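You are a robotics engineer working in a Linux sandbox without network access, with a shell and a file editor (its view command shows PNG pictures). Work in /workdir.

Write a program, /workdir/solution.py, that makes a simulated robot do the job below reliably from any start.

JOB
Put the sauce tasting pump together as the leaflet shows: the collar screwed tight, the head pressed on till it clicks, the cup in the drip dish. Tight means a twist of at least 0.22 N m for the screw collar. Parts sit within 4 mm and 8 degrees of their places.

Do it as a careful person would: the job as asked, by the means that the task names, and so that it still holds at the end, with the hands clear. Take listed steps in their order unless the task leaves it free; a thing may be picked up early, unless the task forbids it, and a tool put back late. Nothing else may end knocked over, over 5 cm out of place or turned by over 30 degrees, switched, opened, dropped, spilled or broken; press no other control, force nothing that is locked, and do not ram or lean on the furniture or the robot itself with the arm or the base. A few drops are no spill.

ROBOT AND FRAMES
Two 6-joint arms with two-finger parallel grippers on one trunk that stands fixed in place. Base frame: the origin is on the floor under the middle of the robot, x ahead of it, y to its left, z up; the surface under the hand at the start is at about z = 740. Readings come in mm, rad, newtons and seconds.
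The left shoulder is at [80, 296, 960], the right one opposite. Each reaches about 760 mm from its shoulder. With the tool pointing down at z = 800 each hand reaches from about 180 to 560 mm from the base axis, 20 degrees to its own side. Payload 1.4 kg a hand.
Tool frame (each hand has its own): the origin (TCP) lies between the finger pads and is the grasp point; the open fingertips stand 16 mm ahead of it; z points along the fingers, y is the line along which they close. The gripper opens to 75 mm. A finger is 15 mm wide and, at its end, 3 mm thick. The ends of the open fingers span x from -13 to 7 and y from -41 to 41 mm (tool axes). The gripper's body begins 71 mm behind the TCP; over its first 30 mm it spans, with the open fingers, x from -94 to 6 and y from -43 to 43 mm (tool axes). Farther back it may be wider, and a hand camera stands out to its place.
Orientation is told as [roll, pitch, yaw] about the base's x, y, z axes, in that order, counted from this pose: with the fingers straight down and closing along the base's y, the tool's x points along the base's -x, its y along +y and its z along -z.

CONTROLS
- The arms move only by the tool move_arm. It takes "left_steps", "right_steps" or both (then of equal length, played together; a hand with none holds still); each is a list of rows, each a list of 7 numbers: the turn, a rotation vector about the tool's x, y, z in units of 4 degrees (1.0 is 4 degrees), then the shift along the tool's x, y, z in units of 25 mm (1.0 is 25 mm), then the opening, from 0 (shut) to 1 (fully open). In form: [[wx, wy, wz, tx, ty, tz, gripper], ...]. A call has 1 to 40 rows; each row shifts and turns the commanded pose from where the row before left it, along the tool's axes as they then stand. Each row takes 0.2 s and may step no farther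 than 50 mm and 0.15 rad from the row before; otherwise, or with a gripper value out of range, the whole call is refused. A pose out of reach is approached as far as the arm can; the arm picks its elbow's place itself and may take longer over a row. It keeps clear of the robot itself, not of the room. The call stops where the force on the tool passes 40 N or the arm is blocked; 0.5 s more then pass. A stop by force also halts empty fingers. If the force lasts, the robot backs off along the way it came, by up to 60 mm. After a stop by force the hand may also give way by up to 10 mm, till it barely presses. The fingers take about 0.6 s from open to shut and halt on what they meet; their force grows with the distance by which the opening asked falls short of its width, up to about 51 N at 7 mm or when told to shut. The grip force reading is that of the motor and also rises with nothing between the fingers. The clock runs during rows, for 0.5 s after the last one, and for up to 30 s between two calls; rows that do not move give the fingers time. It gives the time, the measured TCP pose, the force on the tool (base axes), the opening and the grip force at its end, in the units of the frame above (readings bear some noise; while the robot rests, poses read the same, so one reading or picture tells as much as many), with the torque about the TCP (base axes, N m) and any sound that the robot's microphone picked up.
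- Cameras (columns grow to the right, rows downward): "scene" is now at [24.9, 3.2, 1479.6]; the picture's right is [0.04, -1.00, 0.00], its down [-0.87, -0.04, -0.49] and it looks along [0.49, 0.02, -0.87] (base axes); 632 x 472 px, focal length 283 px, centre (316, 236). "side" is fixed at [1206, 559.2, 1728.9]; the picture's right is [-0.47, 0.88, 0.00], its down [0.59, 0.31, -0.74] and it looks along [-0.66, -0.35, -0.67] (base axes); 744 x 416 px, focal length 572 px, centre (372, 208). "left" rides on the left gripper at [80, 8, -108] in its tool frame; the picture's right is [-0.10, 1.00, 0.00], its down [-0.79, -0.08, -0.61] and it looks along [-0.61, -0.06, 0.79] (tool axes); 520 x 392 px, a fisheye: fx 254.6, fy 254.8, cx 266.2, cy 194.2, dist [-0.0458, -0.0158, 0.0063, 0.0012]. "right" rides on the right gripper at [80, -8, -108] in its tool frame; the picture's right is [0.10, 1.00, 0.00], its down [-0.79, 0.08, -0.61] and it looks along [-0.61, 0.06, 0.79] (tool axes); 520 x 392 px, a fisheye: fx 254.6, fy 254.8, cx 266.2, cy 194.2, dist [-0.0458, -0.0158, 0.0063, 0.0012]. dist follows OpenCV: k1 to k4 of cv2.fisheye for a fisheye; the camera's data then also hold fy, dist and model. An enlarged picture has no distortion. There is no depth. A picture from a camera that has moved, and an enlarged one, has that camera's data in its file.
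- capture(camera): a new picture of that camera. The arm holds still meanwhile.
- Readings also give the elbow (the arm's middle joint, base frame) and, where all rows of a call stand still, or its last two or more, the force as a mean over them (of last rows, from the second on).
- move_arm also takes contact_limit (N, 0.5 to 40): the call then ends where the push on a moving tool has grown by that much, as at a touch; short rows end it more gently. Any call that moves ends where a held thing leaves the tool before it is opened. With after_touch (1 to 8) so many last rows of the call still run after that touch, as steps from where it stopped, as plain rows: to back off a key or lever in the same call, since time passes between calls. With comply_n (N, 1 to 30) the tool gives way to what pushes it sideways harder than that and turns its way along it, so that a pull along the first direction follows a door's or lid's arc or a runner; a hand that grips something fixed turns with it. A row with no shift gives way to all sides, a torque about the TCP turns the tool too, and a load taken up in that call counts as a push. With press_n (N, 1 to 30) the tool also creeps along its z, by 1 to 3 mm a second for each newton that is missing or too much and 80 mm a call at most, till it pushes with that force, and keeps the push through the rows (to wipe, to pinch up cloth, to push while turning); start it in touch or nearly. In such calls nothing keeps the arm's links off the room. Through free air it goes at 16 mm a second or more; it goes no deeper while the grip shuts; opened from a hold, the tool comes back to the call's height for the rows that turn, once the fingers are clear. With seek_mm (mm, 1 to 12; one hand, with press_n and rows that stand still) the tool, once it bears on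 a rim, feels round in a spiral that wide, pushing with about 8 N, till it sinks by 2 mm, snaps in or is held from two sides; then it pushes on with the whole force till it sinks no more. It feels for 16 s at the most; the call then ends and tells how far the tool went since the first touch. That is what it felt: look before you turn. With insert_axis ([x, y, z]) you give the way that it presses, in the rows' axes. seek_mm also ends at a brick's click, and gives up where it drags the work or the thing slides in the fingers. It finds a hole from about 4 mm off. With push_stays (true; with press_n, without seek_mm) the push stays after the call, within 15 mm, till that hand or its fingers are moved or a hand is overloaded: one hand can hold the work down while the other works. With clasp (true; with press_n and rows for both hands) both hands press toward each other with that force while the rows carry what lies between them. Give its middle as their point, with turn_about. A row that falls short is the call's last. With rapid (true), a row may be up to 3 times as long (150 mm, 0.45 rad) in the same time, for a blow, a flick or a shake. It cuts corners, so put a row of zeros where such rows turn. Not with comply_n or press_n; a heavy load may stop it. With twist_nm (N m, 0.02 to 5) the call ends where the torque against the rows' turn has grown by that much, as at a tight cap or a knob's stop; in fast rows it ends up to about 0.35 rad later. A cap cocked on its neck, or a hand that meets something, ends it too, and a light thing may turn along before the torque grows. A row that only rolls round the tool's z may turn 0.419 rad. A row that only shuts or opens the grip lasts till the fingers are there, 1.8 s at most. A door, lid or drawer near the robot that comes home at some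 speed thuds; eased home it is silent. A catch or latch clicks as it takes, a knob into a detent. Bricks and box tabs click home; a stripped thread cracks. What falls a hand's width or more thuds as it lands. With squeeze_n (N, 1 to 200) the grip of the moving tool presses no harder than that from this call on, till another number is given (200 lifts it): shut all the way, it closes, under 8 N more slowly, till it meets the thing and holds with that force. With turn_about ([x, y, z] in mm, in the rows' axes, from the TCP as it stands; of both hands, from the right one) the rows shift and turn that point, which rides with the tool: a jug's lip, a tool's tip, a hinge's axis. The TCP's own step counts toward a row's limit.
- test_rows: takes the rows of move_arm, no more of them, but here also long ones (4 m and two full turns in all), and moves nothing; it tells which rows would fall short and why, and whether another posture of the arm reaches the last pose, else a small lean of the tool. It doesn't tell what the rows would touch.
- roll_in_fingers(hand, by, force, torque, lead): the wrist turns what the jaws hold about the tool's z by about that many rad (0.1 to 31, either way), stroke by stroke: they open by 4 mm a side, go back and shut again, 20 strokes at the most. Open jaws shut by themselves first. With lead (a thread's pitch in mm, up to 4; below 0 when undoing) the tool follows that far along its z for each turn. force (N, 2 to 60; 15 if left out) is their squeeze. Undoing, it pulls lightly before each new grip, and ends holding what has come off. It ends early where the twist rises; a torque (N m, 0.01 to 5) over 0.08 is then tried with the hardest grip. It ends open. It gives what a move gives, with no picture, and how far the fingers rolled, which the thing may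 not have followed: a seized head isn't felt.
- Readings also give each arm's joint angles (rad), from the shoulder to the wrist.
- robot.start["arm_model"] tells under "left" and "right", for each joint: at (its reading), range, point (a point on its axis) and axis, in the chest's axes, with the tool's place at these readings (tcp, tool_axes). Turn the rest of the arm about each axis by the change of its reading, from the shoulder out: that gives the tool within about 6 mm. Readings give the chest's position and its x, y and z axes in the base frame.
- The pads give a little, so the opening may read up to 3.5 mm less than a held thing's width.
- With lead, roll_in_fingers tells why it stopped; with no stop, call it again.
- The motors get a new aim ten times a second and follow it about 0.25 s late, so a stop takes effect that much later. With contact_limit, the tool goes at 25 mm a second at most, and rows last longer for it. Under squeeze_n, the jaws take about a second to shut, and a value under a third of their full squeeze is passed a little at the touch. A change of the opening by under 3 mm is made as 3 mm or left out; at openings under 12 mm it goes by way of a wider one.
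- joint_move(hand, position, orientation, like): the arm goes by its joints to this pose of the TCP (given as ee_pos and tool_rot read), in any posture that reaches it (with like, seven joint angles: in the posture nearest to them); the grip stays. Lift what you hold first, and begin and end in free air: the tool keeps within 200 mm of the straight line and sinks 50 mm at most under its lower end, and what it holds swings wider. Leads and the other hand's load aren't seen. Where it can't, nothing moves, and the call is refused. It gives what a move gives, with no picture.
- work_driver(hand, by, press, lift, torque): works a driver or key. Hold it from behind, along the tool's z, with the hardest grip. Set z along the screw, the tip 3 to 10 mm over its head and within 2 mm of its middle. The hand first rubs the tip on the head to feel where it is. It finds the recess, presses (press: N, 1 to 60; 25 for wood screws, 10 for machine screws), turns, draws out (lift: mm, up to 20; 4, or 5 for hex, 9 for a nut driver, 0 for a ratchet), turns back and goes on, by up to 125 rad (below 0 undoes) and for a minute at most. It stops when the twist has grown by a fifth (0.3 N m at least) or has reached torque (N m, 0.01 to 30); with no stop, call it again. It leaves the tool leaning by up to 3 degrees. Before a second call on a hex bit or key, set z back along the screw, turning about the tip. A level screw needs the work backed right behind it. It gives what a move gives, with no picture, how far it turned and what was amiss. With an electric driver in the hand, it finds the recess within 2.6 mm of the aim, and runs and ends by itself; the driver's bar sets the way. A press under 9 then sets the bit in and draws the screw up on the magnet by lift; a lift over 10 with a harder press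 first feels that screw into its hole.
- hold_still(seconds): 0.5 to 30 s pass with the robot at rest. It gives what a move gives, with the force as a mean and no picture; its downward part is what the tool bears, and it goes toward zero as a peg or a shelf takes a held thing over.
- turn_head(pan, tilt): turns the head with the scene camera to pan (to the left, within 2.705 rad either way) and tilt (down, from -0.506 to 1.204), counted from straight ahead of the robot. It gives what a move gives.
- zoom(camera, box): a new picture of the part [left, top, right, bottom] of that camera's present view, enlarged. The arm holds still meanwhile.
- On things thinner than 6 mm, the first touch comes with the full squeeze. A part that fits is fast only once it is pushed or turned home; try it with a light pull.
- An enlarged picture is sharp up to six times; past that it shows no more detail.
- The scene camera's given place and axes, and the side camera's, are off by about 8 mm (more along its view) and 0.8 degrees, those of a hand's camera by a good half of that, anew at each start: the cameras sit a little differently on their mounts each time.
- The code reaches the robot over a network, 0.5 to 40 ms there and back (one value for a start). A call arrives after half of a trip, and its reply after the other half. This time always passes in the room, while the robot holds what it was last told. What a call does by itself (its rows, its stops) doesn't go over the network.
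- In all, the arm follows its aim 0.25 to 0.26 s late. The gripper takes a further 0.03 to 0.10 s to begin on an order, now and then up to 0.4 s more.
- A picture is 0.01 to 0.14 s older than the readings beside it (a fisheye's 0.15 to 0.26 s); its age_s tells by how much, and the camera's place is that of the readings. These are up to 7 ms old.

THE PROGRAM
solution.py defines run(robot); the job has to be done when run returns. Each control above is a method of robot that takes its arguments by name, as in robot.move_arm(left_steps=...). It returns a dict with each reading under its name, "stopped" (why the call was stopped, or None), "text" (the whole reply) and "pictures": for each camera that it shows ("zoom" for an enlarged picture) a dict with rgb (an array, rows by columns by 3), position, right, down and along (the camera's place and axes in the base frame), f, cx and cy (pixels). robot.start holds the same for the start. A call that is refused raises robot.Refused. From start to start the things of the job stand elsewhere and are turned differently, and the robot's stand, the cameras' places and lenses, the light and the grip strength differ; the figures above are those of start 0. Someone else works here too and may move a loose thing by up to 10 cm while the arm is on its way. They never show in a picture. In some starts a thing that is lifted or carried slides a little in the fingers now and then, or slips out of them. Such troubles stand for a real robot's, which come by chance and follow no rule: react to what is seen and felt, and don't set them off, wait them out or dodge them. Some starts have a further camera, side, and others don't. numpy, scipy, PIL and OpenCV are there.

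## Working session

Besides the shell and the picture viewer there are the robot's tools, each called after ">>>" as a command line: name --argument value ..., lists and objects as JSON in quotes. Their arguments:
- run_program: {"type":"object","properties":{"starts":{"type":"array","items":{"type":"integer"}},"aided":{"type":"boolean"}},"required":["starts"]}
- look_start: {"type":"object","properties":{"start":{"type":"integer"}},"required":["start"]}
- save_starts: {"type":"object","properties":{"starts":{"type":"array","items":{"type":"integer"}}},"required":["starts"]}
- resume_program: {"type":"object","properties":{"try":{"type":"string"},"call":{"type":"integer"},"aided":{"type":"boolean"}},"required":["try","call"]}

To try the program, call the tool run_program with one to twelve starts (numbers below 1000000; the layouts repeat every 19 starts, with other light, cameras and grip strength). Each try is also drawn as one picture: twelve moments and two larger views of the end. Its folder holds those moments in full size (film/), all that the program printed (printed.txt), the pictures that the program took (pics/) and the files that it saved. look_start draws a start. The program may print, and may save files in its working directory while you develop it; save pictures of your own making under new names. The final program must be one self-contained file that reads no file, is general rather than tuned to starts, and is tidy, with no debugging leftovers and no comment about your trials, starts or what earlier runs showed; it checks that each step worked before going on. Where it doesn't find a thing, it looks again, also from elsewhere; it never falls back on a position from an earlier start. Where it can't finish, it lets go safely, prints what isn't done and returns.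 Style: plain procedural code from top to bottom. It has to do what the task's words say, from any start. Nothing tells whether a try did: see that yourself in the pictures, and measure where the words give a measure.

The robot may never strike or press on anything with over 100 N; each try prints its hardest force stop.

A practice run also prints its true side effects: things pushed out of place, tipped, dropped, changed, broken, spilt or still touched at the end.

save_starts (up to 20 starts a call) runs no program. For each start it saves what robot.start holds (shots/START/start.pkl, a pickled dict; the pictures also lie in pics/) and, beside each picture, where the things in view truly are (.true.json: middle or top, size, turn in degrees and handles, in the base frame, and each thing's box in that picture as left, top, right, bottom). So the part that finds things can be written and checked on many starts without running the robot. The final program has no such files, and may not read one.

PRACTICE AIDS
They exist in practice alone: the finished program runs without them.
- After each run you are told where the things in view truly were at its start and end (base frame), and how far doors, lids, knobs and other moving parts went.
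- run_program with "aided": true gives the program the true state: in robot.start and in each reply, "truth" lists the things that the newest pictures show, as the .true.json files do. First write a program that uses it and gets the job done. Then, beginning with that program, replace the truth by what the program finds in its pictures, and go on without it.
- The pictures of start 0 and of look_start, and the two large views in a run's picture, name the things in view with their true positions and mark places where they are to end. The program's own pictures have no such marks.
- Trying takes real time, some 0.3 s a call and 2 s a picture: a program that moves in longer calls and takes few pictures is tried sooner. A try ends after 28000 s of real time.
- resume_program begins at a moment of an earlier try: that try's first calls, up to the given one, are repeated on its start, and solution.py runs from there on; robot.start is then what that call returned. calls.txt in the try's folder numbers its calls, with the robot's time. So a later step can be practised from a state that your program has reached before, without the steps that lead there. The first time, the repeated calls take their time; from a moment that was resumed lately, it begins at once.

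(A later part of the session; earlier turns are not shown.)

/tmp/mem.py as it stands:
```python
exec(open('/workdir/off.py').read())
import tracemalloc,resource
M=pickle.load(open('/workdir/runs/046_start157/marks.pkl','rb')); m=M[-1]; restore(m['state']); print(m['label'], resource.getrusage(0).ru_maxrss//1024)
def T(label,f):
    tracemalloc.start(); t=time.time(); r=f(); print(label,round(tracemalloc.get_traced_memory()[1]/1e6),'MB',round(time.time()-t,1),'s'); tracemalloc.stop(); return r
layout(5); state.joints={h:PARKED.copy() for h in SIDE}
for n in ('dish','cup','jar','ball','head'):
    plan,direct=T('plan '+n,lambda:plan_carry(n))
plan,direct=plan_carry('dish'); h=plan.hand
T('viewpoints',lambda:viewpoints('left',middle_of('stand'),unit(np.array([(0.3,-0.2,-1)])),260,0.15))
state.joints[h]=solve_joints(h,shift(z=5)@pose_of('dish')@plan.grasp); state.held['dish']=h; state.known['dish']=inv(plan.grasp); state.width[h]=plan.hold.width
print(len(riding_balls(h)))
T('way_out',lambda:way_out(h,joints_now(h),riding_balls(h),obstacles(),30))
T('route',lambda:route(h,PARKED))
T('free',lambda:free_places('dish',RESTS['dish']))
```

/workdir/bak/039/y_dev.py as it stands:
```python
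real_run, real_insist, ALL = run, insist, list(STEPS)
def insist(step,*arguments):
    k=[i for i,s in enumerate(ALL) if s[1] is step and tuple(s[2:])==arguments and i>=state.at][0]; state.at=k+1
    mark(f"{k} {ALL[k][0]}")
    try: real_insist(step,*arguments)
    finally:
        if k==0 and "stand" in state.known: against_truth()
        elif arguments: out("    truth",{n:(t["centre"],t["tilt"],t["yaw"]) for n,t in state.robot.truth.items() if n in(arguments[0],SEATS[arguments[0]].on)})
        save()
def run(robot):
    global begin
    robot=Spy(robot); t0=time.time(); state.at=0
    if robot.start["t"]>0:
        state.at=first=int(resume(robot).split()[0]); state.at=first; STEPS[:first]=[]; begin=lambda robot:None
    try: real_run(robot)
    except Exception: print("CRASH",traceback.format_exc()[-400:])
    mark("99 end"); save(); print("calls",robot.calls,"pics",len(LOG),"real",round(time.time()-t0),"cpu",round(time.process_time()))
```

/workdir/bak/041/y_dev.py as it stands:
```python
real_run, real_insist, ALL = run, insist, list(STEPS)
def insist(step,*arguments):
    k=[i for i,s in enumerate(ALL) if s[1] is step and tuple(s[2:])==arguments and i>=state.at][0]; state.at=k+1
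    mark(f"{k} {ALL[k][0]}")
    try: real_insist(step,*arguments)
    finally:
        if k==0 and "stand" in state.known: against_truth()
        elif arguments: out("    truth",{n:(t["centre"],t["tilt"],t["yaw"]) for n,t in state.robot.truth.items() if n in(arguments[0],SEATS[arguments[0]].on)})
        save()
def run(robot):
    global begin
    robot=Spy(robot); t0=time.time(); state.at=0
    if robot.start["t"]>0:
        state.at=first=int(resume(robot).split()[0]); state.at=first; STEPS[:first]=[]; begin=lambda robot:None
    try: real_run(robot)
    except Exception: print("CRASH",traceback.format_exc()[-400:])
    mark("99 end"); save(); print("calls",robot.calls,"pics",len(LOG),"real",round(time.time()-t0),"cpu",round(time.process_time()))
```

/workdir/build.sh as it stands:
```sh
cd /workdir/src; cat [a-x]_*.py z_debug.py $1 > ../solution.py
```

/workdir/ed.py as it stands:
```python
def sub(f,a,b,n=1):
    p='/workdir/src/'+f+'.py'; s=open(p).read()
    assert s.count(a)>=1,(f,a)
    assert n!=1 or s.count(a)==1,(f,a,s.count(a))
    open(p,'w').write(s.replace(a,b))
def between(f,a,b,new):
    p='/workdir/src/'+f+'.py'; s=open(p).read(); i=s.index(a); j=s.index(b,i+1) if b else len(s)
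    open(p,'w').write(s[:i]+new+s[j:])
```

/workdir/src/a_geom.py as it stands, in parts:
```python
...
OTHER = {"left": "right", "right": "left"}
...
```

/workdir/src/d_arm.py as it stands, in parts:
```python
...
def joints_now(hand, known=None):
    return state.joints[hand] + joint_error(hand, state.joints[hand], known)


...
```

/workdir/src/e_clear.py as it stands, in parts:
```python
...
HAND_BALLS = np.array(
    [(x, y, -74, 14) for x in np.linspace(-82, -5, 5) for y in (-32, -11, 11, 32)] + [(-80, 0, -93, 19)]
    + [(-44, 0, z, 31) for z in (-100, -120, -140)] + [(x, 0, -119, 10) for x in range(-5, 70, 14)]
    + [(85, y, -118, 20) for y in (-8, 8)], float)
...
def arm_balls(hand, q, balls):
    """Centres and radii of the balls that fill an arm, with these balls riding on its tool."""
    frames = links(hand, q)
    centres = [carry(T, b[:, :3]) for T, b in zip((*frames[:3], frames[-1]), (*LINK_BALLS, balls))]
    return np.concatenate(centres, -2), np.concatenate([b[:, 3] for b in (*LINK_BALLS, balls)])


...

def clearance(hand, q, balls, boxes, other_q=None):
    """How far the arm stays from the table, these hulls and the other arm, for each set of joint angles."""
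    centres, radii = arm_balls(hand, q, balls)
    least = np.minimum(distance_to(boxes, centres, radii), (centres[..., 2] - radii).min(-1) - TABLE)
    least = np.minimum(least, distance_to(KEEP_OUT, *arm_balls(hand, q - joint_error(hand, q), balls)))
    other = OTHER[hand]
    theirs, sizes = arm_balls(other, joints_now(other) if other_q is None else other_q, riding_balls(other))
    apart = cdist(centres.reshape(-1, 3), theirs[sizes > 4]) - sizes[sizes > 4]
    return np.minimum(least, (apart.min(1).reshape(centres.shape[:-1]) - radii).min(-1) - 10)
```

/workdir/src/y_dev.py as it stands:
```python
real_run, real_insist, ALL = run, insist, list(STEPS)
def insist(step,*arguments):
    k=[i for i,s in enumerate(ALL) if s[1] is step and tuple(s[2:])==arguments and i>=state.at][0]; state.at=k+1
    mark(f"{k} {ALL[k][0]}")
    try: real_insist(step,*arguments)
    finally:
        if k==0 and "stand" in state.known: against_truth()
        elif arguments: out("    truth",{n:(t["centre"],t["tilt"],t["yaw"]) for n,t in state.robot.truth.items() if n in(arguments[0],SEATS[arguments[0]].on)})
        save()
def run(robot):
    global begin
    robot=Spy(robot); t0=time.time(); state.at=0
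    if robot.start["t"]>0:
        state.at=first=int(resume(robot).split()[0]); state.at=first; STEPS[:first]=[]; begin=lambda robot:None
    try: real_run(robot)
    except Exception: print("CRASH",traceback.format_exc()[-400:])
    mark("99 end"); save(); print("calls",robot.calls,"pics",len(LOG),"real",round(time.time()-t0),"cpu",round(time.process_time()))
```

```bash
cd /workdir; cat src/g_look.py
```

```text
# ---------------------------------------------------------------- looking

def good_fit(name):
    """The share of a thing's edges that must match for it to count as seen."""
    return {"spring": 0.33, "ball": 0.37, "jar": 0.38, "cup": 0.36, "dish": 0.36, "stand": 0.5}.get(name, 0.42)


def photograph(camera, point, radius):
    """An enlarged view of the ball with this radius about a point."""
    lens = state.lenses[camera]
    if camera != "scene":
        command("hold_still", seconds=0.5)
    local = spot(inv(camera_now(camera)), *point)
    if camera == "scene":
        middle, half = lens["f"] * local[:2] / local[2], lens["f"] * radius / local[2] * np.array([4 / 3, 1])
    else:
        angle = np.arctan2(norm(local[:2]), local[2])
        bent = angle * (1 + np.polyval([*lens["dist"][::-1], 0], angle ** 2))
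        middle, half = lens["f"] * bent * unit(local[:2]), np.full(2, lens["f"] * radius / norm(local))
    size = np.array(lens["rgb"].shape[1::-1])
    half = np.minimum(half * max(1, size[0] / 12 / half[0]), size / 2)
    middle = np.clip(middle + [lens["cx"], lens["cy"]], half, size - half)
    box = np.round(np.r_[middle - half, middle + half]).astype(int).tolist()
    view = make_view(state.robot.zoom(camera=camera, box=box)["pictures"]["zoom"], camera_now(camera))
    view.camera = camera
    return view


def place_blockers(view):
    view.blockers = {name: (SHAPES[name], apparent(view, name)) for name in state.known if name in SHAPES}
    for hand in SIDE:
        shape = finger_shapes(state.width[hand]) + HAND_SHAPE * (hand != view.camera)
        view.blockers[hand] = (shape, apparent(view, hand))


def recognise(view, name, allowance=None, strict=0.0, search=None):
    """Looks for a thing where it is believed to be, or within an allowance of that, and learns from it.

    A covariance to search within takes the place of the belief's own.
    Returns True if it is there, False if it is not, and None if too little of it would show.
    """
    place_blockers(view)
    T, H = expectation(view, name)
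    extra = 0 if allowance is None else H[:, SLOTS[name]] @ allowance @ H[:, SLOTS[name]].T
    cov = (2 * H @ state.doubt @ H.T + extra if search is None else search) + spread(0.3, 0.3, 0.3, 0.3)
    fit = sight(view, name, T, cov)
    report(view, name, T, cov, fit)
    if fit.quality < good_fit(name) + strict or surprise(T, cov, fit.T) > 30:
        return False if fit.share > 0.25 else None
    if allowance is not None:
        loosen(name, allowance)
    learn(view, fit, T, H)
    return True


def middle_of(name):
    return spot(pose_of(name), *MIDDLES[name])


def size_of(name):
    return norm(part_balls(name, EYE)[:, :3] - MIDDLES[name], axis=1).max() + 6


def nudge_allowance(name, across):
    """How a standing thing may have been shifted and turned since it was seen."""
    return spread(across / 7, across / 2, across, across / 7, middle_of(name) - spot(pose_of(name)))


def look_about(camera, point, but=None):
    """Takes a wide view of what stands round a point, which also tells the camera where it is."""
    view = photograph(camera, point, 130)
    for other in sorted(standing_things(), key=lambda other: -size_of(other)):
        if other not in (but, "leaflet", *state.fitted) and norm(middle_of(other) - point) < size_of(other) + 90:
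            recognise(view, other, nudge_allowance(other, 1.0 if other in SEATS else 0.3), strict=0.08)
    view.T = camera_now(camera)
    return view


def viewpoints(hand, point, directions, distance, scatter, count=12000):
    """Joint angles from which the hand's camera sees a point past its fingers, the best first."""
    looks = unit(directions[rng.integers(len(directions), size=count)] + rng.normal(0, scatter, (count, 3)))
    ranges, offsets = distance * (1 + np.abs(rng.normal(0, 2 * scatter, count))), rng.normal(0, 0.15, (2, count))
    cameras = axes(point - looks * ranges[:, None], rng.normal(size=(count, 3)), looks)
    q = solve_joints(hand, cameras @ spin("x", -0.4 - np.abs(offsets[0]) / 2) @ spin("y", offsets[1])
                     @ inv(camera_mount(hand)))
    cost = 3 * cdist(looks, directions).min(1) + ranges / distance + 0.15 * norm(q - joints_now(hand), axis=1)
    good = np.flatnonzero(joint_slack(hand, q) > 0.08)
    lines = point - looks[good, None] * (ranges[good, None] * np.linspace(0.25, 1, 16))[..., None]
    theirs, sizes = arm_balls(OTHER[hand], joints_now(OTHER[hand]), HAND_BALLS)
    past_arm = (cdist(lines.reshape(-1, 3), theirs) - sizes).reshape(len(good), 16 * len(sizes)).min(1)
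    good = good[np.minimum(distance_to(obstacles(), lines, np.zeros(16)), past_arm) > 12]
    return q[good[np.argsort(cost[good])[:400]]]


def look_from(hand, point, directions, distance, margin=30.0, coming=()):
    """Brings a hand's camera to where it looks at a point as nearly along one of these directions as it can.

    It leaves room for the other arm's coming joint angles.
    """
    for scatter in (0.15, 0.3, 0.6):
        q = viewpoints(hand, point, unit(np.array(directions, float)), distance, scatter)
        for other_q in (None, *coming):
            q = q[clearance(hand, q, riding_balls(hand), obstacles(), other_q) > margin] if len(q) else q
        for _ in range(3):
            if len(q):
                with suppress(NoWay):
                    return travel(hand, q[0], margin)
                q = q[norm(q - q[0], axis=1) > 0.8]
    raise NoWay(f"the {hand} camera cannot get a view")


def calibrate(hand):
    """The hand looks at its own fingers, and at the stand from several sides."""
    count, s = 0, SIDE[hand]
    for x, y in ((0.3, -0.2), (0, 0.25), (0.7, -0.1), (0.1, -0.7), (0.6, -0.6)) * 2:
        look_from(hand, middle_of("stand"), [(x, s * y, -1)], 260 if count else 300, 30 if count else 55)
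        if count < 2:
            set_fingers(hand, (75, 30)[count])
            recognise(photograph(hand, spot(tool_now(hand)), state.width[hand] / 2 + 24), hand)
            set_fingers(hand, 75)
        count += bool(recognise(photograph(hand, middle_of("stand"), 120 if count else 150), "stand"))
        if count == 5:
            break
    travel(hand, PARKED)
    if count < 3:
        raise Trouble(f"the {hand} camera does not make out the stand")
```

```bash
cd /workdir; python - <<'E'
from ed import *
sub('e_clear','''def clearance(hand, q, balls, boxes, other_q=None):''','''def gap_to_balls(points, centres, radii):
    """Each point's distance from the nearest of these balls."""
    flat = points.reshape(-1, 3)
    batches = np.array_split(flat, len(flat) // 4000 + 1)
    return np.concatenate([(cdist(batch, centres) - radii).min(1) for batch in batches]).reshape(points.shape[:-1])


def clearance(hand, q, balls, boxes, other_q=None):''')
sub('e_clear','''    apart = cdist(centres.reshape(-1, 3), theirs[sizes > 4]) - sizes[sizes > 4]
    return np.minimum(least, (apart.min(1).reshape(centres.shape[:-1]) - radii).min(-1) - 10)''','''    return np.minimum(least, (gap_to_balls(centres, theirs[sizes > 4], sizes[sizes > 4]) - radii).min(-1) - 10)''')
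sub('g_look','''    theirs, sizes = arm_balls(OTHER[hand], joints_now(OTHER[hand]), HAND_BALLS)
    past_arm = (cdist(lines.reshape(-1, 3), theirs) - sizes).reshape(len(good), 16 * len(sizes)).min(1)
''','''    past_arm = gap_to_balls(lines, *arm_balls(OTHER[hand], joints_now(OTHER[hand]), HAND_BALLS)).min(1)
''')
E
sh build.sh y_dev.py; python /tmp/mem.py; grep -n "cdist" src/*.py
```

```text
11 the head upright 90
plan dish 45 MB 5.3 s
plan cup 53 MB 1.8 s
plan jar 76 MB 1.0 s
plan ball 116 MB 3.5 s
plan head 51 MB 3.4 s
viewpoints 17 MB 0.1 s
270
way_out 75 MB 1.4 s
route 74 MB 1.5 s
free 41 MB 1.0 s
src/a_geom.py:12:from scipy.spatial.distance import cdist
src/a_geom.py:177:            hit |= cdist(points.reshape(-1, 3), resample(piece.line, 3)).min(1).reshape(hit.shape) < piece.radius + 1
src/e_clear.py:83:    return np.concatenate([(cdist(batch, centres) - radii).min(1) for batch in batches]).reshape(points.shape[:-1])
src/f_move.py:149:        lengths, cleared = cdist(nodes * weights, nodes * weights) + 0.1, set()
src/f_move.py:162:            from_ends = cdist(spot(links(hand, line)[-1]), spot(links(hand, ends)[-1]))
src/g_look.py:86:    cost = 3 * cdist(looks, directions).min(1) + ranges / distance + 0.15 * norm(q - joints_now(hand), axis=1)
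```

```bash
cd /workdir; cat src/f_move.py
```

```text
# ---------------------------------------------------------------- moving
# state.aim holds the pose each arm was last told. The soft joints trail it, the more the harder the tool presses.
# In free air they trail it only by their sag, which keeps the reckoning of the aim from drifting.

FREE_LAG = 1.2 * UP


def take_reply(reply):
    state.reply = reply
    state.clicked |= "head" in state.held and "snap" in reply["text"].partition("heard:")[2]
    for hand in SIDE:
        joints = solve_joints(hand, reading(hand))
        shake_play(hand, joints - state.joints.get(hand, joints))
        state.joints[hand], state.width[hand] = joints, reply[hand + "_opening"]
        if reply["stopped"] or f"{hand} hand out of reach" in reply["text"] or hand not in state.aim:
            state.aim[hand] = reading(hand)


def command(name, **arguments):
    try:
        take_reply(getattr(state.robot, name)(**arguments))
    except state.robot.Refused as refusal:
        raise Trouble(f"the robot refused a call: {refusal}")


def play(hand, aims, **options):
    """Leads an arm's aim through these poses."""
    for first in range(0, len(aims), 40):
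        poses = np.array([state.aim[hand], *aims[first:first + 40]])
        steps = inv(poses[:-1]) @ poses[1:]
        turns = Rotation.from_matrix(steps[:, :3, :3]).as_rotvec() / (4 * DEG)
        rows = np.column_stack([turns, steps[:, :3, 3] / 25, np.full(len(steps), state.grip[hand])])
        command("move_arm", **{hand + "_steps": rows.tolist()}, **options)
        if state.reply["stopped"] or f"{hand} hand out of reach" in state.reply["text"]:
            raise Trouble(f"the {hand} arm was stopped: {state.reply['stopped'] or 'it cannot get there'}")
        state.aim[hand] = poses[-1]


def lag(hand):
    return motion_between(reading(hand), state.aim[hand])


def eased(count):
    """Shares of a move after each of its rows, starting and ending gently."""
    pace = np.minimum(np.minimum(np.arange(count), np.arange(count)[::-1]) + 1, 3)
    return np.cumsum(pace) / pace.sum()


def sweep(hand, goal):
    """Goes to these true joint angles along a straight line in joint space."""
    start, end = solve_joints(hand, state.aim[hand]), as_read(hand, goal)
    poses = links(hand, np.linspace(start, end, 21))[-1]
    pace = np.abs([norm(motion_between(A, B).reshape(2, 3), axis=1) for A, B in zip(poses, poses[1:])]).max(0)
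    count = int(20 * max(pace[0] / 0.13, pace[1] / 38)) + 3
    play(hand, links(hand, start + eased(count)[:, None] * (end - start))[-1])
    state.aim[hand] = shift(*(FREE_LAG - lag(hand)[3:]) / 2) @ state.aim[hand]


def way_to(hand, T):
    """The change of the reading that brings the tool to T."""
    q = solve_joints(hand, T)
    if joint_slack(hand, q) < -0.005:
        raise Trouble(f"a place is out of the {hand} arm's reach")
    return motion_between(reading(hand), links(hand, as_read(hand, q))[-1])


def shove(hand, motion, pace=12.0):
    """Moves the aim along a straight line, by up to pace mm a row."""
    count = int(max(norm(motion[3:]) / pace, norm(motion[:3]) / 0.1) * 1.3) + 1
    play(hand, [nudged(state.aim[hand], motion * share) for share in eased(count)])


def relax(hand):
    """Takes the push out of the arm."""
    shove(hand, -lag(hand))


def reach(hand, T, within_mm=0.7):
    """Takes the tool straight to T and takes up what the soft joints leave."""
    for _ in range(10):
        motion = way_to(hand, T)
        if norm(motion[3:]) < within_mm and norm(motion[:3]) < within_mm * DEG:
            break
        shove(hand, motion)
        if norm(lag(hand)[3:]) > 12:
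            relax(hand)
            raise Trouble(f"the {hand} hand met something")


def lower(hand, T, step=3.0, press=7.0):
    """Takes the tool down to T, or till it trails its aim by press mm. Returns the height that is still missing."""
    while True:
        left = spot(tool_now(hand))[2] - T[2, 3]
        if left < 0.5 or -lag(hand)[5] > press:
            return left
        motion = way_to(hand, shift(z=left - min(step, left + 0.5)) @ T)
        motion[:5] *= 0.7
        motion[3:5] = np.clip(motion[3:5] + lag(hand)[3:5], -6, 6) - lag(hand)[3:5]
        shove(hand, motion)


def withdraw(hand, distance):
    """Backs the hand out in the plane of its fingers, along the way that gets it clearest."""
    tool, count = tool_now(hand), 120
    slants, tips = rng.normal(0, 0.3, (2, count)) * rng.random(count)
    slants += rng.choice([0, 0.5, 1], count) * np.arctan2(tool[2, 0], -tool[2, 2])
    shares = np.linspace(0, 1, 9)[:, None] * rng.choice([1, 1, 0.6, 0.35], count)
    ways = (tool @ shift(distance * shares * np.sin(slants), 0, -distance * shares * np.cos(slants))
            @ spin("y", tips * shares ** 2))
    q = solve_joints(hand, ways)
    gaps = clearance(hand, q, riding_balls(hand), obstacles())
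    score = gaps[-1] + 10 * np.minimum(gaps.min(0) - gaps[0], 0) - 10 * np.abs(tips)
    best = np.argmax(score + 1000 * np.minimum(joint_slack(hand, q[1:]).min(0) - 0.02, 0))
    play(hand, links(hand, as_read(hand, q[1:, best]))[-1])


def rise(hand, height):
    """Lifts the tool by this much, or as far as the arm can."""
    poses = shift(z=np.linspace(0, height, 8)) @ tool_now(hand)
    reachable = joint_slack(hand, solve_joints(hand, poses)) > 0
    shove(hand, way_to(hand, poses[max(np.cumprod(reachable).sum() - 1, 0)]) - lag(hand), 10)


def way_out(hand, q, balls, boxes, margin):
    """Joint angles that lead from q, step by step, to where the arm is clear by the margin."""
    way, gap = [q], clearance(hand, q, balls, boxes)
    for _ in range(6):
        if gap < margin:
            motions = rng.normal(0, [0.12] * 3 + [35] * 3, (200, 6))
            ends = solve_joints(hand, np.array([nudged(links(hand, way[-1])[-1], motion) for motion in motions]))
            ends = ends[(joint_slack(hand, ends) > 0.05) & (norm(ends - way[-1], axis=1) < 0.8)]
            gaps = clearance(hand, np.linspace(way[-1], np.vstack([ends, way[-1]]), 11)[1:], balls, boxes)
            best = np.argmax(np.minimum(gaps[-1], margin + 5) + 0.3 * gaps.mean(0) + 8 * np.minimum(gaps.min(0) - gap, 0))
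            if best < len(ends):
                way, gap = way + [ends[best]], gaps[-1, best]
    return way


def route(hand, goal, margin=30.0):
    """Joint angles to pass through, clear of everything known: the shortest way over random stations."""
    balls, boxes = riding_balls(hand), obstacles()
    for count, scatter, margin in ((0, 0, margin), (120, 0.25, margin), (200, 0.5, margin), (250, 0.8, 15), (250, 0.4, 12)):
        out, back = (way_out(hand, q, balls, boxes, margin) if count else [q] for q in (joints_now(hand), goal))
        ends = np.array([out[-1], back[-1]])
        extra = ends[0] + rng.random((count, 1)) * (ends[1] - ends[0]) + rng.normal(0, scatter, (count, 6))
        extra = np.vstack([extra, PARKED])
        nodes = np.vstack([ends, extra[(joint_slack(hand, extra) > 0.05) & (clearance(hand, extra, balls, boxes) > margin)]])
        end_gaps, weights = clearance(hand, ends, balls, boxes), [1.5, 1.5, 1.2, 0.8, 0.6, 0.4]
        lengths, cleared = cdist(nodes * weights, nodes * weights) + 0.1, set()
        for _ in range(1 + count):
            before = shortest_path(lengths, indices=1, return_predecessors=True)[1]
            if before[0] < 0:
                break
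            way = [0]
            while way[-1] != 1:
                way.append(before[way[-1]])
            legs = [leg for leg in zip(way, way[1:]) if leg not in cleared]
            if not legs:
                return [*out[1:], *nodes[way[1:-1]], *back[::-1]]
            a, b = legs[0]
            line = np.linspace(nodes[a], nodes[b], int(lengths[a, b] / 0.05) + 3)
            from_ends = cdist(spot(links(hand, line)[-1]), spot(links(hand, ends)[-1]))
            needed = np.minimum(margin, (np.minimum(end_gaps, 0.6 * end_gaps) - 1 + 0.15 * from_ends).min(1))
            if (clearance(hand, line, balls, boxes) > needed).all():
                cleared.add((a, b))
            else:
                lengths[a, b] = lengths[b, a] = 0
    raise NoWay(f"there is no clear way for the {hand} arm")


def travel(hand, goal, margin=30.0):
    if np.abs(joints_now(hand) - goal).max() > 0.03:
        for station in route(hand, goal, margin):
            sweep(hand, station)


def park():
    for hand in sorted(SIDE, key=lambda hand: -tool_now(hand)[2, 3]):
        travel(hand, PARKED)


def set_fingers(hand, opening, squeeze=200):
    """Opens the fingers to so many mm, or shuts them with a squeeze of so many newtons."""
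    state.grip[hand], state.squeezing[hand] = min(opening / 75, 1.0), squeeze < 200
    with suppress(Trouble):
        return play(hand, [state.aim[hand]] * 3, squeeze_n=squeeze)
    play(hand, [state.aim[hand]] * 3, squeeze_n=squeeze)
```

```bash
cd /workdir; cat src/i_hand.py
```

```text
# ---------------------------------------------------------------- taking and setting down

def slip_allowance(name):
    """How a held part may have slid in the fingers since it was seen."""
    root = lever(spot(state.known[name]) - [0, 0, 8]) * [1 * DEG, 4 * DEG, 2 * DEG, 2, 0.5, 2]
    return root @ root.T


def follow_slide(view, name):
    """Tries how a held part may have slid and swung in the fingers, and takes over what fits the view clearly better."""
    tool = apparent(view, state.held[name])
    turn = np.kron(np.eye(2), tool[:3, :3])
    cov = 2 * turn @ slip_allowance(name) @ turn.T + spread(0.3, 0.3, 0.3, 0.3)
    slips = [shift(*(slide * way + 8 * UP)) @ spin("y", swing * DEG) @ shift(z=-8) for slide in range(0, 29, 7)
             for way in (UP, -tool[2, :3] * [1, 0, 1]) for swing in (0, -12, 12, -24, 24, -36, 36)]
    fits = [sight(view, name, tool @ slip @ state.known[name], cov) for slip in slips[7:]]
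    best = max(fits, key=lambda fit: fit.quality * min(fit.share + 0.7, 1))
    note("slide", best.quality, fits[0].quality, motion_between(state.known[name], inv(tool) @ best.T) / ([DEG] * 3 + [1] * 3))
    if best.quality > max(fits[0].quality, good_fit(name)) + 0.1:
        state.known[name] = inv(tool) @ best.T
        loosen(name, 3 * slip_allowance(name))
    return recognise(view, name, slip_allowance(name))


def still_held(name):
    """Whether a part is seen or felt between the fingers."""
    hand = state.held[name]
    if state.width[hand] < min(state.hold.least - 1, 4):
        return False
    view = photograph(hand, middle_of(name), size_of(name) + 22)
    if recognise(view, name, slip_allowance(name), strict=0.1) or follow_slide(view, name):
        return True
    command("hold_still", seconds=2)
    return state.width[hand] > 4


def close_on(name, plan):
    """Closes the fingers on a part by the planned grasp, looking at it on the way down."""
    hand, state.hold = plan.hand, plan.hold
    set_fingers(hand, plan.hold.opening)
    travel(OTHER[hand], PARKED)
    travel(hand, solve_joints(hand, shift(z=LIFT) @ pose_of(name) @ plan.grasp))
    look_about(hand, middle_of(name), name)
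    for height in (LIFT, 35, 14):
        reach(hand, shift(z=height) @ pose_of(name) @ plan.grasp, 1.0)
        view = photograph(hand, middle_of(name), size_of(name) + 10 + height / 3)
        if recognise(view, name, nudge_allowance(name, height / 20), strict=-0.06 * (height < LIFT)) is False:
            if not over_seat(name):
                point = middle_of(name)
                state.mistaken.append((name, state.rest.get(name)))
                forget(name)
                locate(name, [photograph(hand, point, 130)])
            raise Trouble(f"the {name} is not where it was")
        if pick_costs(name, hand, plan.hold, (pose_of(name) @ plan.grasp)[None], obstacles()) > 2 * HOPELESS:
            raise Trouble(f"the fingers have no room at the {name}")
    reach(hand, shift(z=12) @ pose_of(name) @ plan.grasp)
    missing = lower(hand, pose_of(name) @ plan.grasp)
    note("take: missing", missing, "lag", lag(hand)[3:])
    if missing > 4 + (name == "ball"):
        raise Trouble(f"the fingers do not get down to the {name}")
    if -lag(hand)[5] > 5:
        shove(hand, -0.6 * lag(hand))
    elif missing < -1.5:
        reach(hand, pose_of(name) @ plan.grasp, 1.0)
    recognise(photograph(hand, middle_of(name), size_of(name) + 10), name)
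    set_fingers(hand, 0, plan.hold.squeeze)
    note("width", state.width[hand], "force", state.reply[hand + "_grip_force"])
    if not plan.hold.least < state.width[hand] < plan.hold.width + 3:
        raise Trouble(f"the fingers missed the {name}")
    held = inv(tool_now(hand)) @ pose_of(name)
    note("grasp off", motion_between(EYE, held @ plan.grasp) / ([DEG] * 3 + [1] * 3))
    state.held[name] = hand
    state.fallen.discard(name)
    assume(name, shift(y=-spot(held @ plan.grasp)[1]) @ held, np.zeros((6, 6)))
    loosen(name, slip_allowance(name) + spread(1.5, 1.5, 0.3, 0.3, [0, 0, 8] - spot(held)))


def over_seat(name):
    return name in state.known and norm((middle_of(name) - spot(seat_of(name), *MIDDLES[name]))[:2]) < 25


def lift_clear(name):
    """Lifts a held part clear of the table, or of its seat."""
    to_hover = seat_of(name)[2, 3] + SEATS[name].fall + SEATS[name].entry + HOVER - pose_of(name)[2, 3]
    rise(state.held[name], max(to_hover if over_seat(name) else TABLE + LIFT + 20 - middle_of(name)[2], 5))


def loosen_grip(hand):
    set_fingers(hand, max(state.width[hand] + RELEASE, state.hold.width + RELEASE - 1, 14))


def let_go(name):
    hand, T = state.held[name], pose_of(name)
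    relax(hand)
    loosen_grip(hand)
    forget(name)
    assume(name, T, spread(2, 2, 2, 2, T[:3, :3] @ MIDDLES[name]))
    withdraw(hand, 50)


def easiest_goal(name, goals, entry):
    """The one of these poses to which the hand can bring its part most easily as it holds it now."""
    hand = state.held[name]
    costs = seating_costs(name, hand, state.hold, goals @ inv(state.known[name]), entry, obstacles())
    note("goal cost", costs.min())
    if costs.min() > HOPELESS:
        raise NoWay(f"the {name} lies badly in the fingers")
    return goals[costs.argmin()]


def hover(name, goals, entry):
    """Brings a held part high over the easiest of these poses and sees how it lies in the fingers. Returns that pose."""
    hand, goal = state.held[name], easiest_goal(name, goals, entry)
    q = solve_joints(hand, shift(z=entry + HOVER + np.array([24, 12, 0])) @ goal @ inv(state.known[name]))
    easy = (joint_slack(hand, q) > 0.03) & (clearance(hand, q, hand_balls(state.width[hand]), obstacles(), PARKED) > 12)
    travel(OTHER[hand], PARKED)
    travel(hand, q[np.argmax([*easy[:2], True])])
    if not still_held(name):
        raise Trouble(f"the {name} slipped away")
    return easiest_goal(name, goal[None], entry)


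def set_down(name, places):
    """Puts a held part on the table at one of these places."""
    hand, goal = state.held[name], hover(name, places, 15)
    reach(hand, shift(z=15) @ goal @ inv(state.known[name]))
    lower(hand, shift(z=-4) @ goal @ inv(state.known[name]))
    let_go(name)
    state.finder[name] = "scene"
    if not recognise(photograph(hand, middle_of(name), size_of(name) + 25), name, nudge_allowance(name, 4)):
        forget(name)


def fetch(name):
    """Gets a part into a hand that can fit it, by way of another place on the table if need be."""
    for _ in range(4):
        if over_seat(name) and not maybe_askew(name):
            park()
        else:
            check_table(name)
        plan, direct = plan_carry(name)
        note("plan", plan.hand, direct, plan.cost, plan.hold.width, np.degrees(np.arccos(-(pose_of(name) @ plan.grasp)[2, 2])))
        state.failed.append((name, plan.hand, pose_of(name) @ plan.grasp))
        close_on(name, plan)
        lift_clear(name)
        if not still_held(name):
            raise Trouble(f"the {name} slipped away")
        if direct:
            return
        set_down(name, turned_copies(name, plan.goal))
    raise Trouble(f"the {name} cannot be turned to suit its seat")


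# ---------------------------------------------------------------- fitting

def find_again(view, name, allowance):
    return recognise(view, name, allowance) or recognise(view, name, 16 * allowance, strict=0.05)


def watch(name, cameras, point):
    """Measures by sight how a held part stands to the things that it goes onto.

    If the second camera does not bear out what the first makes of the part, they try it the other way round.
    """
    views, marks, seen = [photograph(camera, point, 70) for camera in cameras], LANDMARKS.get(name, [SEATS[name].on]), set()
    for view in views:
        for mark in marks:
            look = find_again if mark == marks[0] and mark not in seen else recognise
            if look(view, mark, None if mark in seen else nudge_allowance(mark, 0.5)):
                seen.add(mark)
    known, doubt, outcomes = state.known, state.doubt, []
    for first, second in (views, views[::-1]):
        state.known, state.doubt = dict(known), doubt.copy()
        found = find_again(first, name, slip_allowance(name))
        confirmed = recognise(second, name) if found else find_again(second, name, slip_allowance(name))
        outcomes.append((bool(found) + bool(confirmed), state.known, state.doubt))
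        if not found or confirmed is not False:
            break
    sightings, state.known, state.doubt = max(outcomes, key=lambda outcome: outcome[0])
    return sightings and seen


def tool_over_seat(name, turn, height):
    """The tool's pose that holds a part so high over its place of release; the collar starts over the piston's stem."""
    T = shift(z=SEATS[name].fall + height) @ seat_of(name) @ turn
    if name == "collar" and height > 20:
        T[:2, 3] = spot(pose_of("piston"), z=66)[:2]
    return T @ inv(state.known[name])


def post_observer(name, turn, point):
    """Brings the free hand's camera to where it sees a point from the side. Returns the cameras that look on."""
    hand = state.held[name]
    own = unit((point - spot(camera_now(hand))) * [1, 1, 0])
    directions = carry(spin("z", np.radians([55, 90, 125, -55, -90, -125])), [own - 0.5 * UP])[:, 0]
    coming = [solve_joints(hand, tool_over_seat(name, turn, h)) for h in (SEATS[name].entry / 2, -STROKE * (name == "head"))]
    with suppress(NoWay):
        look_from(OTHER[hand], point, directions, 170, 20, coming)
        return hand, OTHER[hand]
    return hand, "scene"


def press_head():
    """Pushes the head straight down till it clicks; the soft arm pushes the harder the farther its aim is ahead."""
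    hand = state.held["head"]
    set_fingers(hand, 0, 199)
    start = tool_now(hand)
    while not state.clicked and -lag(hand)[5] < 120 and state.reply[hand + "_contact_force"][2] < 36:
        motion, trail = 0.9 * way_to(hand, shift(z=tool_now(hand)[2, 3] - start[2, 3]) @ start), lag(hand)
        shove(hand, motion + 5 * (trail / -trail[5] if -trail[5] > 14 else np.r_[0, 0, 0, -UP]))
    note("press", lag(hand)[3:], state.reply[hand + "_contact_force"], state.clicked)
    for _ in range(8):
        if norm(lag(hand)[3:]) > 5:
            shove(hand, -0.6 * lag(hand))
    if not state.clicked:
        raise Trouble("the head does not click")


def line_up(name, turn, cameras, point, heights):
    """Holds a part at these heights in turn till both cameras see it right over its seat."""
    hand = state.held[name]
    for k, height in enumerate(heights):
        reach(hand, tool_over_seat(name, turn, height), 0.5)
        if not watch(name, cameras, point):
            raise Trouble(f"the {name} cannot be lined up with the {SEATS[name].on}")
        off = motion_between(pose_of(name), tool_over_seat(name, turn, height) @ state.known[name])
        note("off", off / ([DEG] * 3 + [1] * 3))
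        if k and norm(off[3:5]) < 0.7 and norm(off[:3]) < 2 * DEG:
            break
    reach(hand, tool_over_seat(name, turn, heights[-1] - 1), 0.4)


def fit_part(name):
    """Brings a held part over its seat, lines it up by sight, lowers it till it bears and lets go."""
    hand, place = state.held[name], SEATS[name]
    if name == "collar":
        assume("piston", seat_of("piston"), spread(2, 2, 1, 1.5))
    turn = inv(shift(z=place.fall) @ seat_of(name)) @ hover(name, release_poses(name), place.entry)
    mouth = spot(seat_of(name)) + (place.fall + place.entry) * UP
    cameras = post_observer(name, turn, mouth + 10 * UP)
    line_up(name, turn, cameras, mouth + 10 * UP, place.entry + np.array([HOVER, 7, 5, 5, 5]))
    if name == "collar":
        if lower(hand, tool_over_seat(name, turn, 21)) > 1:
            raise Trouble("the collar does not pass over the piston's stem")
        line_up(name, turn, cameras, spot(seat_of(name), z=15), (14, 11, 11))
    if name == "cup":
        line_up(name, turn, cameras, mouth, (3, 3, 3))
    lower(hand, tool_over_seat(name, turn, -place.sink))
    note("fit: lag", lag(hand)[3:])
    watch(name, cameras, mouth if place.fall or name == "head" else mouth - 0.3 * place.entry * UP)
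    off = motion_between(shift(z=place.fall) @ seat_of(name) @ turn, pose_of(name))
    note("fit: off", off / ([DEG] * 3 + [1] * 3))
    if off[5] > {"head": 12.5, "ball": 6, "spring": 10}.get(name, place.slack + 1) or norm(off[3:5]) > 7:
        raise Trouble(f"the {name} is stuck short of its seat")
    if name == "head":
        press_head()
    let_go(name)


def inspect(name, *others):
    """Looks at a fitted part and at what it sits on from two sides, or down the barrel. Returns whether it is there."""
    base, sightings, sunk = "collar" if name == "head" else SEATS[name].on, 0, SEATS[name].fall > 0
    loosen(base, nudge_allowance(base, 3 if sunk else 0.7))
    for attempt, hand in enumerate([*SIDE] * 2):
        point = spot(pose_of(base), z=105) if sunk or name == "barrel" else middle_of(name)
        direction = (0, 0, -1) if sunk else (0.7 - 0.25 * attempt * (attempt > 1), -0.7 * SIDE[hand], -0.7)
        with suppress(NoWay):
            if sunk:
                travel(OTHER[hand], PARKED)
            look_from(hand, point, [direction], 150 if sunk else 190)
            view = photograph(hand, point, 35 if sunk else 60 if name == "barrel" else 85)
            recognise(view, base)
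            if sunk:
                assume(name, seat_of(name), spread(2, 30, 1.2, 1.5))
                sightings += bool(recognise(view, name, strict=0.3 if name == "ball" else 0.08))
            else:
                seen = recognise(view, name) or recognise(view, name, spread(5, 5, 4, 8))
                sightings += bool(seen and (name == "cup" or colour_share(view, name, apparent(view, name)) > 0.35))
            for other in others:
                recognise(view, other)
        if sightings == 2 - sunk:
            break
    return sightings > 0


def is_seated(name):
    """Whether a part is seen to sit right; the head is on once it has clicked."""
    if name in state.held or not over_seat(name):
        return False
    if name == "head" and state.clicked:
        return True
    if not inspect(name):
        forget(name)
        return False
    off, place = inv(seat_of(name)) @ pose_of(name), SEATS[name]
    note("in seat", motion_between(EYE, off) / ([DEG] * 3 + [1] * 3))
    return (name != "head" and abs(spot(off, *MIDDLES[name])[2] - MIDDLES[name][2]) < place.slack
            and norm(spot(off)[:2]) < (2 + 0.5 * state.tries if name == "collar" else 7) and off[2, 2] > np.cos(place.lean))


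def straight_pose(name):
    """Where a fitted part would stand in the very middle of its seat, the head upright with its spout to the dish."""
    T = pose_of(name)
    if name == "head":
        return axes(np.r_[spot(pose_of("collar"))[:2], T[2, 3]], -pose_of("stand")[:3, 0], UP)
    height = 100 if name == "barrel" else 0
    return shift(*(spot(seat_of(name), z=height) - spot(T, z=height))[:2]) @ T


def straighten(name):
    """Slides the barrel or the cup to the middle of its seat, or sets the head straight."""
    limit = {"barrel": 1.2, "cup": 2.6, "head": 2.0}[name]
    for attempt in range(4):
        loosen(name, nudge_allowance(name, 2) + spread(2 * (name == "head"), 0, 0, 0))
        if not inspect(name):
            raise Trouble(f"the {name} is no longer in its place")
        goal = straight_pose(name)
        off = motion_between(pose_of(name), goal)
        note("misplaced", name, off / ([DEG] * 3 + [1] * 3))
        if max(norm(off[3:]), norm(off[:3]) / (2 * DEG)) < limit * (1 + 0.25 * attempt):
            return
        plan = best_carry(name, picks(name, pose_of(name)), goal[None], 0)
        if not plan:
            raise Trouble(f"no hand can set the {name} straight")
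        plan.grasp = shift(z=2.5 * (name == "barrel")) @ plan.grasp
        close_on(name, plan)
        for _ in range(2):
            if still_held(name):
                reach(plan.hand, straight_pose(name) @ inv(state.known[name]), 0.4)
        let_go(name)
    raise Trouble(f"the {name} does not stay straight")
```

```bash
cd /workdir; cat src/j_screw.py src/k_job.py; cat src/y_dev.py; cat cmp.sh sum.sh
```

```text
# ---------------------------------------------------------------- screwing the collar down

SCREWED_DOWN = 93.7
TIGHT = 0.42
WRIST_STIFFNESS = 0.17


def best_stroke():
    """A hand and its poses about the collar, a degree apart, for the longest easy clockwise stroke."""
    best, collar = Record(score=-np.inf), shift(*spot(pose_of("collar")))
    for hand in SIDE:
        for tilt in np.arange(-45, 60, 7.5):
            grasps = spin("z", -np.arange(360) * DEG) @ shift(z=9) @ spin("y", tilt * DEG) @ DOWN @ shift(4, 0, -8)
            easy = awkwardness(hand, collar @ grasps[::5], (-4, 20), 72, obstacles()) < 0.8
            runs = [np.cumprod(np.roll(easy, -k)).sum() for k in range(len(easy))]
            length = min(5 * max(runs) - 5, 180)
            if length > 30 and length - 1.5 * abs(tilt) > best.score:
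                grasps = np.roll(grasps, -5 * np.argmax(runs), 0)[:length + 1]
                best = Record(score=length - 1.5 * abs(tilt), hand=hand, grasps=grasps)
    if best.score == -np.inf:
        raise Trouble("no hand can turn the collar")
    return best.hand, best.grasps


def follow(hand, tools):
    play(hand, links(hand, as_read(hand, solve_joints(hand, tools)))[-1])


def twist(hand):
    """The clockwise twist on the tool in N m, by the torque reading and by the give of the wrist."""
    return np.array([state.reply[hand + "_wrist_torque"][2], -WRIST_STIFFNESS * lag(hand)[2] / DEG])


def thread_left():
    return spot(pose_of("collar"))[2] - seat_of("jar")[2, 3] - SCREWED_DOWN


def turn_stroke(hand, tools, idle):
    """Turns the held collar through these poses. Returns True once the twist is TIGHT over that of idle turning."""
    done, step = 0, 5
    while done < len(tools) - 1:
        ahead = np.arange(done, min(done + step, len(tools) - 1), 6) + 6
        ahead = np.minimum(ahead, min(done + step, len(tools) - 1))
        follow(hand, tools[ahead])
        done, extra = ahead[-1], twist(hand) - np.median(idle, 0)
        TRACE.append(f"{done}:{extra[0]:.2f}/{extra[1]:.2f}")
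        if extra.mean() > TIGHT and extra.min() > 0.8 * TIGHT:
            return True
        if state.width[hand] < 48.5:
            raise Trouble("the fingers slid off the collar")
        if extra.mean() < 0.12:
            idle.append(twist(hand))
        step = 2 if extra.mean() > 0.12 else 30 if thread_left() > 3 else 6
    return False


def screw_collar():
    """Turns the collar down stroke by stroke till it is tight."""
    hand, grasps = best_stroke()
    idle = [np.full(2, 0.08)]
    travel(OTHER[hand], PARKED)
    set_fingers(hand, 75)
    travel(hand, solve_joints(hand, shift(*spot(pose_of("collar"), z=20)) @ grasps[0]), 15)
    for _ in range(1600 // len(grasps)):
        reach(hand, shift(*spot(pose_of("collar"))) @ grasps[0], 1.5)
        view = photograph(hand, spot(pose_of("collar")), 60)
        recognise(view, "jar", spread(0.2, 1, 0.5, 0.05))
        if not (recognise(view, "collar", spread(0.3, 0.1, 0.7, 1.2)) or recognise(view, "collar", spread(3, 0.1, 3, 3))):
            raise Trouble("the collar is not on the jar")
        tools = shift(*spot(pose_of("collar"))) @ grasps
        reach(hand, tools[0])
        set_fingers(hand, 0, 40)
        TRACE.clear()
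        tight = turn_stroke(hand, shift(z=-3) @ tools, idle)
        note("left", thread_left(), " ".join(TRACE[-12:]))
        relax(hand)
        set_fingers(hand, 75)
        if tight:
            withdraw(hand, 50)
            for name in ("jar", "barrel", "piston", "collar"):
                loosen(name, nudge_allowance(name, 1.5))
            if not inspect("collar", "piston") or thread_left() > 3:
                raise Trouble("the collar binds before it is down")
            note("thread left", thread_left())
            return
        follow(hand, tools[::-6])
    raise Trouble("the collar does not get tight")


# ---------------------------------------------------------------- the job

def recover():
    """After a mishap: takes the push out of the arms, lifts a part that is still held, and frees the empty hands."""
    for name, hand in list(state.held.items()):
        with suppress(Trouble):
            relax(hand)
            if name in state.fitted or (name == "head" and state.clicked):
                let_go(name)
            elif still_held(name):
                lift_clear(name)
            else:
                fell_on_seat = over_seat(name)
                forget(name)
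                state.fallen.add(name)
                if fell_on_seat:
                    assume(name, seat_of(name), spread(3, 3, 3, 5))
    for hand in SIDE:
        if hand not in state.held.values():
            with suppress(Trouble):
                relax(hand)
                if state.squeezing[hand]:
                    loosen_grip(hand)
                if norm(joints_now(hand) - PARKED) > 0.2:
                    withdraw(hand, 50)


def insist(step, *arguments):
    """Carries out a step, and again after a mishap."""
    for tries_left in reversed(range(14 if step is install else 4)):
        try:
            return step(*arguments)
        except Trouble as trouble:
            note("TROUBLE", trouble)
            recover()
            if not tries_left:
                raise


def put_aside(name):
    """Sets a held part down on a free stretch of the table, in its usual rest or else as it hangs."""
    for rest in (RESTS[name][0], rest_with(name, pose_of(name)[2, :3])):
        with suppress(NoWay):
            return set_down(name, np.vstack([turned_copies(name, place) for place in free_places(name, [rest])[:300]]))
    raise Trouble(f"the {name} cannot be put down")


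def secure_ball():
    """Moves the ball to the open table if it lies so near the board's edge that a jolt would send it rolling."""
    if "ball" not in state.held:
        check_table("barrel")
        if "ball" not in state.known or middle_of("ball")[2] < TABLE + 10 or ground_height(middle_of("ball") + 11 * RADIAL).all():
            return
        plan = best_carry("ball", picks("ball", pose_of("ball")), free_places("ball", RESTS["ball"])[:100], 15)
        if not plan:
            return
        close_on("ball", plan)
        lift_clear("ball")
    put_aside("ball")


def install(name):
    """Gets a part from wherever it is into its seat, and sees that it sits there."""
    state.tries += 1
    if name in state.held and state.tries % 3 == 0:
        put_aside(name)
    if not is_seated(name):
        if name not in state.held:
            fetch(name)
        fit_part(name)
        if not is_seated(name):
            raise Trouble(f"the {name} does not sit right")
    state.fitted.append(name)
    state.tries = 0
    if name in ("jar", "barrel", "dish", "cup"):
        settle_upright(name, seat_of(name)[2, 3])


def begin(robot):
    state.robot, state.lenses = robot, robot.start["pictures"]
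    state.known, state.doubt = {}, np.zeros((SLOTS["leaflet"][-1] + 1,) * 2)
    state.joints, state.width, state.aim, state.grip = {}, {}, {}, {hand: 1.0 for hand in SIDE}
    state.rest, state.mistaken, state.last_seen, state.fallen = {}, [], {}, set()
    state.squeezing = {hand: False for hand in SIDE}
    state.held, state.finder, state.fitted, state.failed, state.clicked, state.tries = {}, {}, [], [], False, 0
    for hand in SIDE:
        assume(hand, ERROR_MEANS.copy(), np.diag(ERROR_SIZES ** 2))
    take_reply(robot.start)


STEPS = [("the look round", survey),
         ("the jar in the stand", install, "jar"),
         ("the ball kept from rolling", secure_ball),
         ("the barrel in the jar", install, "barrel"),
         ("the ball in the barrel", install, "ball"),
         ("the spring in the barrel", install, "spring"),
         ("the piston in the barrel", install, "piston"),
         ("the barrel in the middle of the jar", straighten, "barrel"),
         ("the collar on the jar", install, "collar"),
         ("the collar screwed tight", screw_collar),
         ("the head clicked on", install, "head"),
         ("the head upright", straighten, "head"),
         ("the dish in its frame", install, "dish"),
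         ("the cup in the dish", install, "cup"),
         ("the spout over the cup", straighten, "head"),
         ("the cup in the middle of the dish", straighten, "cup")]


def run(robot):
    begin(robot)
    for k, (label, step, *arguments) in enumerate(STEPS):
        try:
            insist(step, *arguments)
        except Exception as trouble:
            note("FAILED", traceback.format_exc())
            print(f"Not done: {label} ({trouble})")
            if step not in (straighten, secure_ball):
                print("Not begun:", "; ".join(later[0] for later in STEPS[k + 1:]) or "nothing")
                break
    for release in (put_aside, let_go):
        for name in list(state.held):
            with suppress(Trouble):
                release(name)
    with suppress(Trouble):
        park()


real_run, real_insist, ALL = run, insist, list(STEPS)
def insist(step,*arguments):
    k=[i for i,s in enumerate(ALL) if s[1] is step and tuple(s[2:])==arguments and i>=state.at][0]; state.at=k+1
    mark(f"{k} {ALL[k][0]}")
    try: real_insist(step,*arguments)
    finally:
        if k==0 and "stand" in state.known: against_truth()
        elif arguments: out("    truth",{n:(t["centre"],t["tilt"],t["yaw"]) for n,t in state.robot.truth.items() if n in(arguments[0],SEATS[arguments[0]].on)})
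        save()
def run(robot):
    global begin
    robot=Spy(robot); t0=time.time(); state.at=0
    if robot.start["t"]>0:
        state.at=first=int(resume(robot).split()[0]); state.at=first; STEPS[:first]=[]; begin=lambda robot:None
    try: real_run(robot)
    except Exception: print("CRASH",traceback.format_exc()[-400:])
    mark("99 end"); save(); print("calls",robot.calls,"pics",len(LOG),"real",round(time.time()-t0),"cpu",round(time.process_time()))
# compact view of a step: cmp.sh run step [lines]
awk -v s="^== $2 " '$0~s{f=1;print;next} /^==/{f=0} f' runs/$1/out.txt | grep -vE "^  File|\^\^|#[0-9]+ s " | sed 's/  */ /g; s/\[ /[/g' | cut -c1-150 | head -${3:-40}
for d in "$@"; do echo "### $d"; grep -vE "^      #|^    off |located .* scene|  File|\^\^|goal cost|width|grasp off|fit: lag" runs/$d/out.txt | sed 's/  */ /g; s/\[ /[/g; s/ at call / @/' | awk '/^==/{printf "\n"} {printf "%s |",substr($0,1,170)}'; echo; done
```

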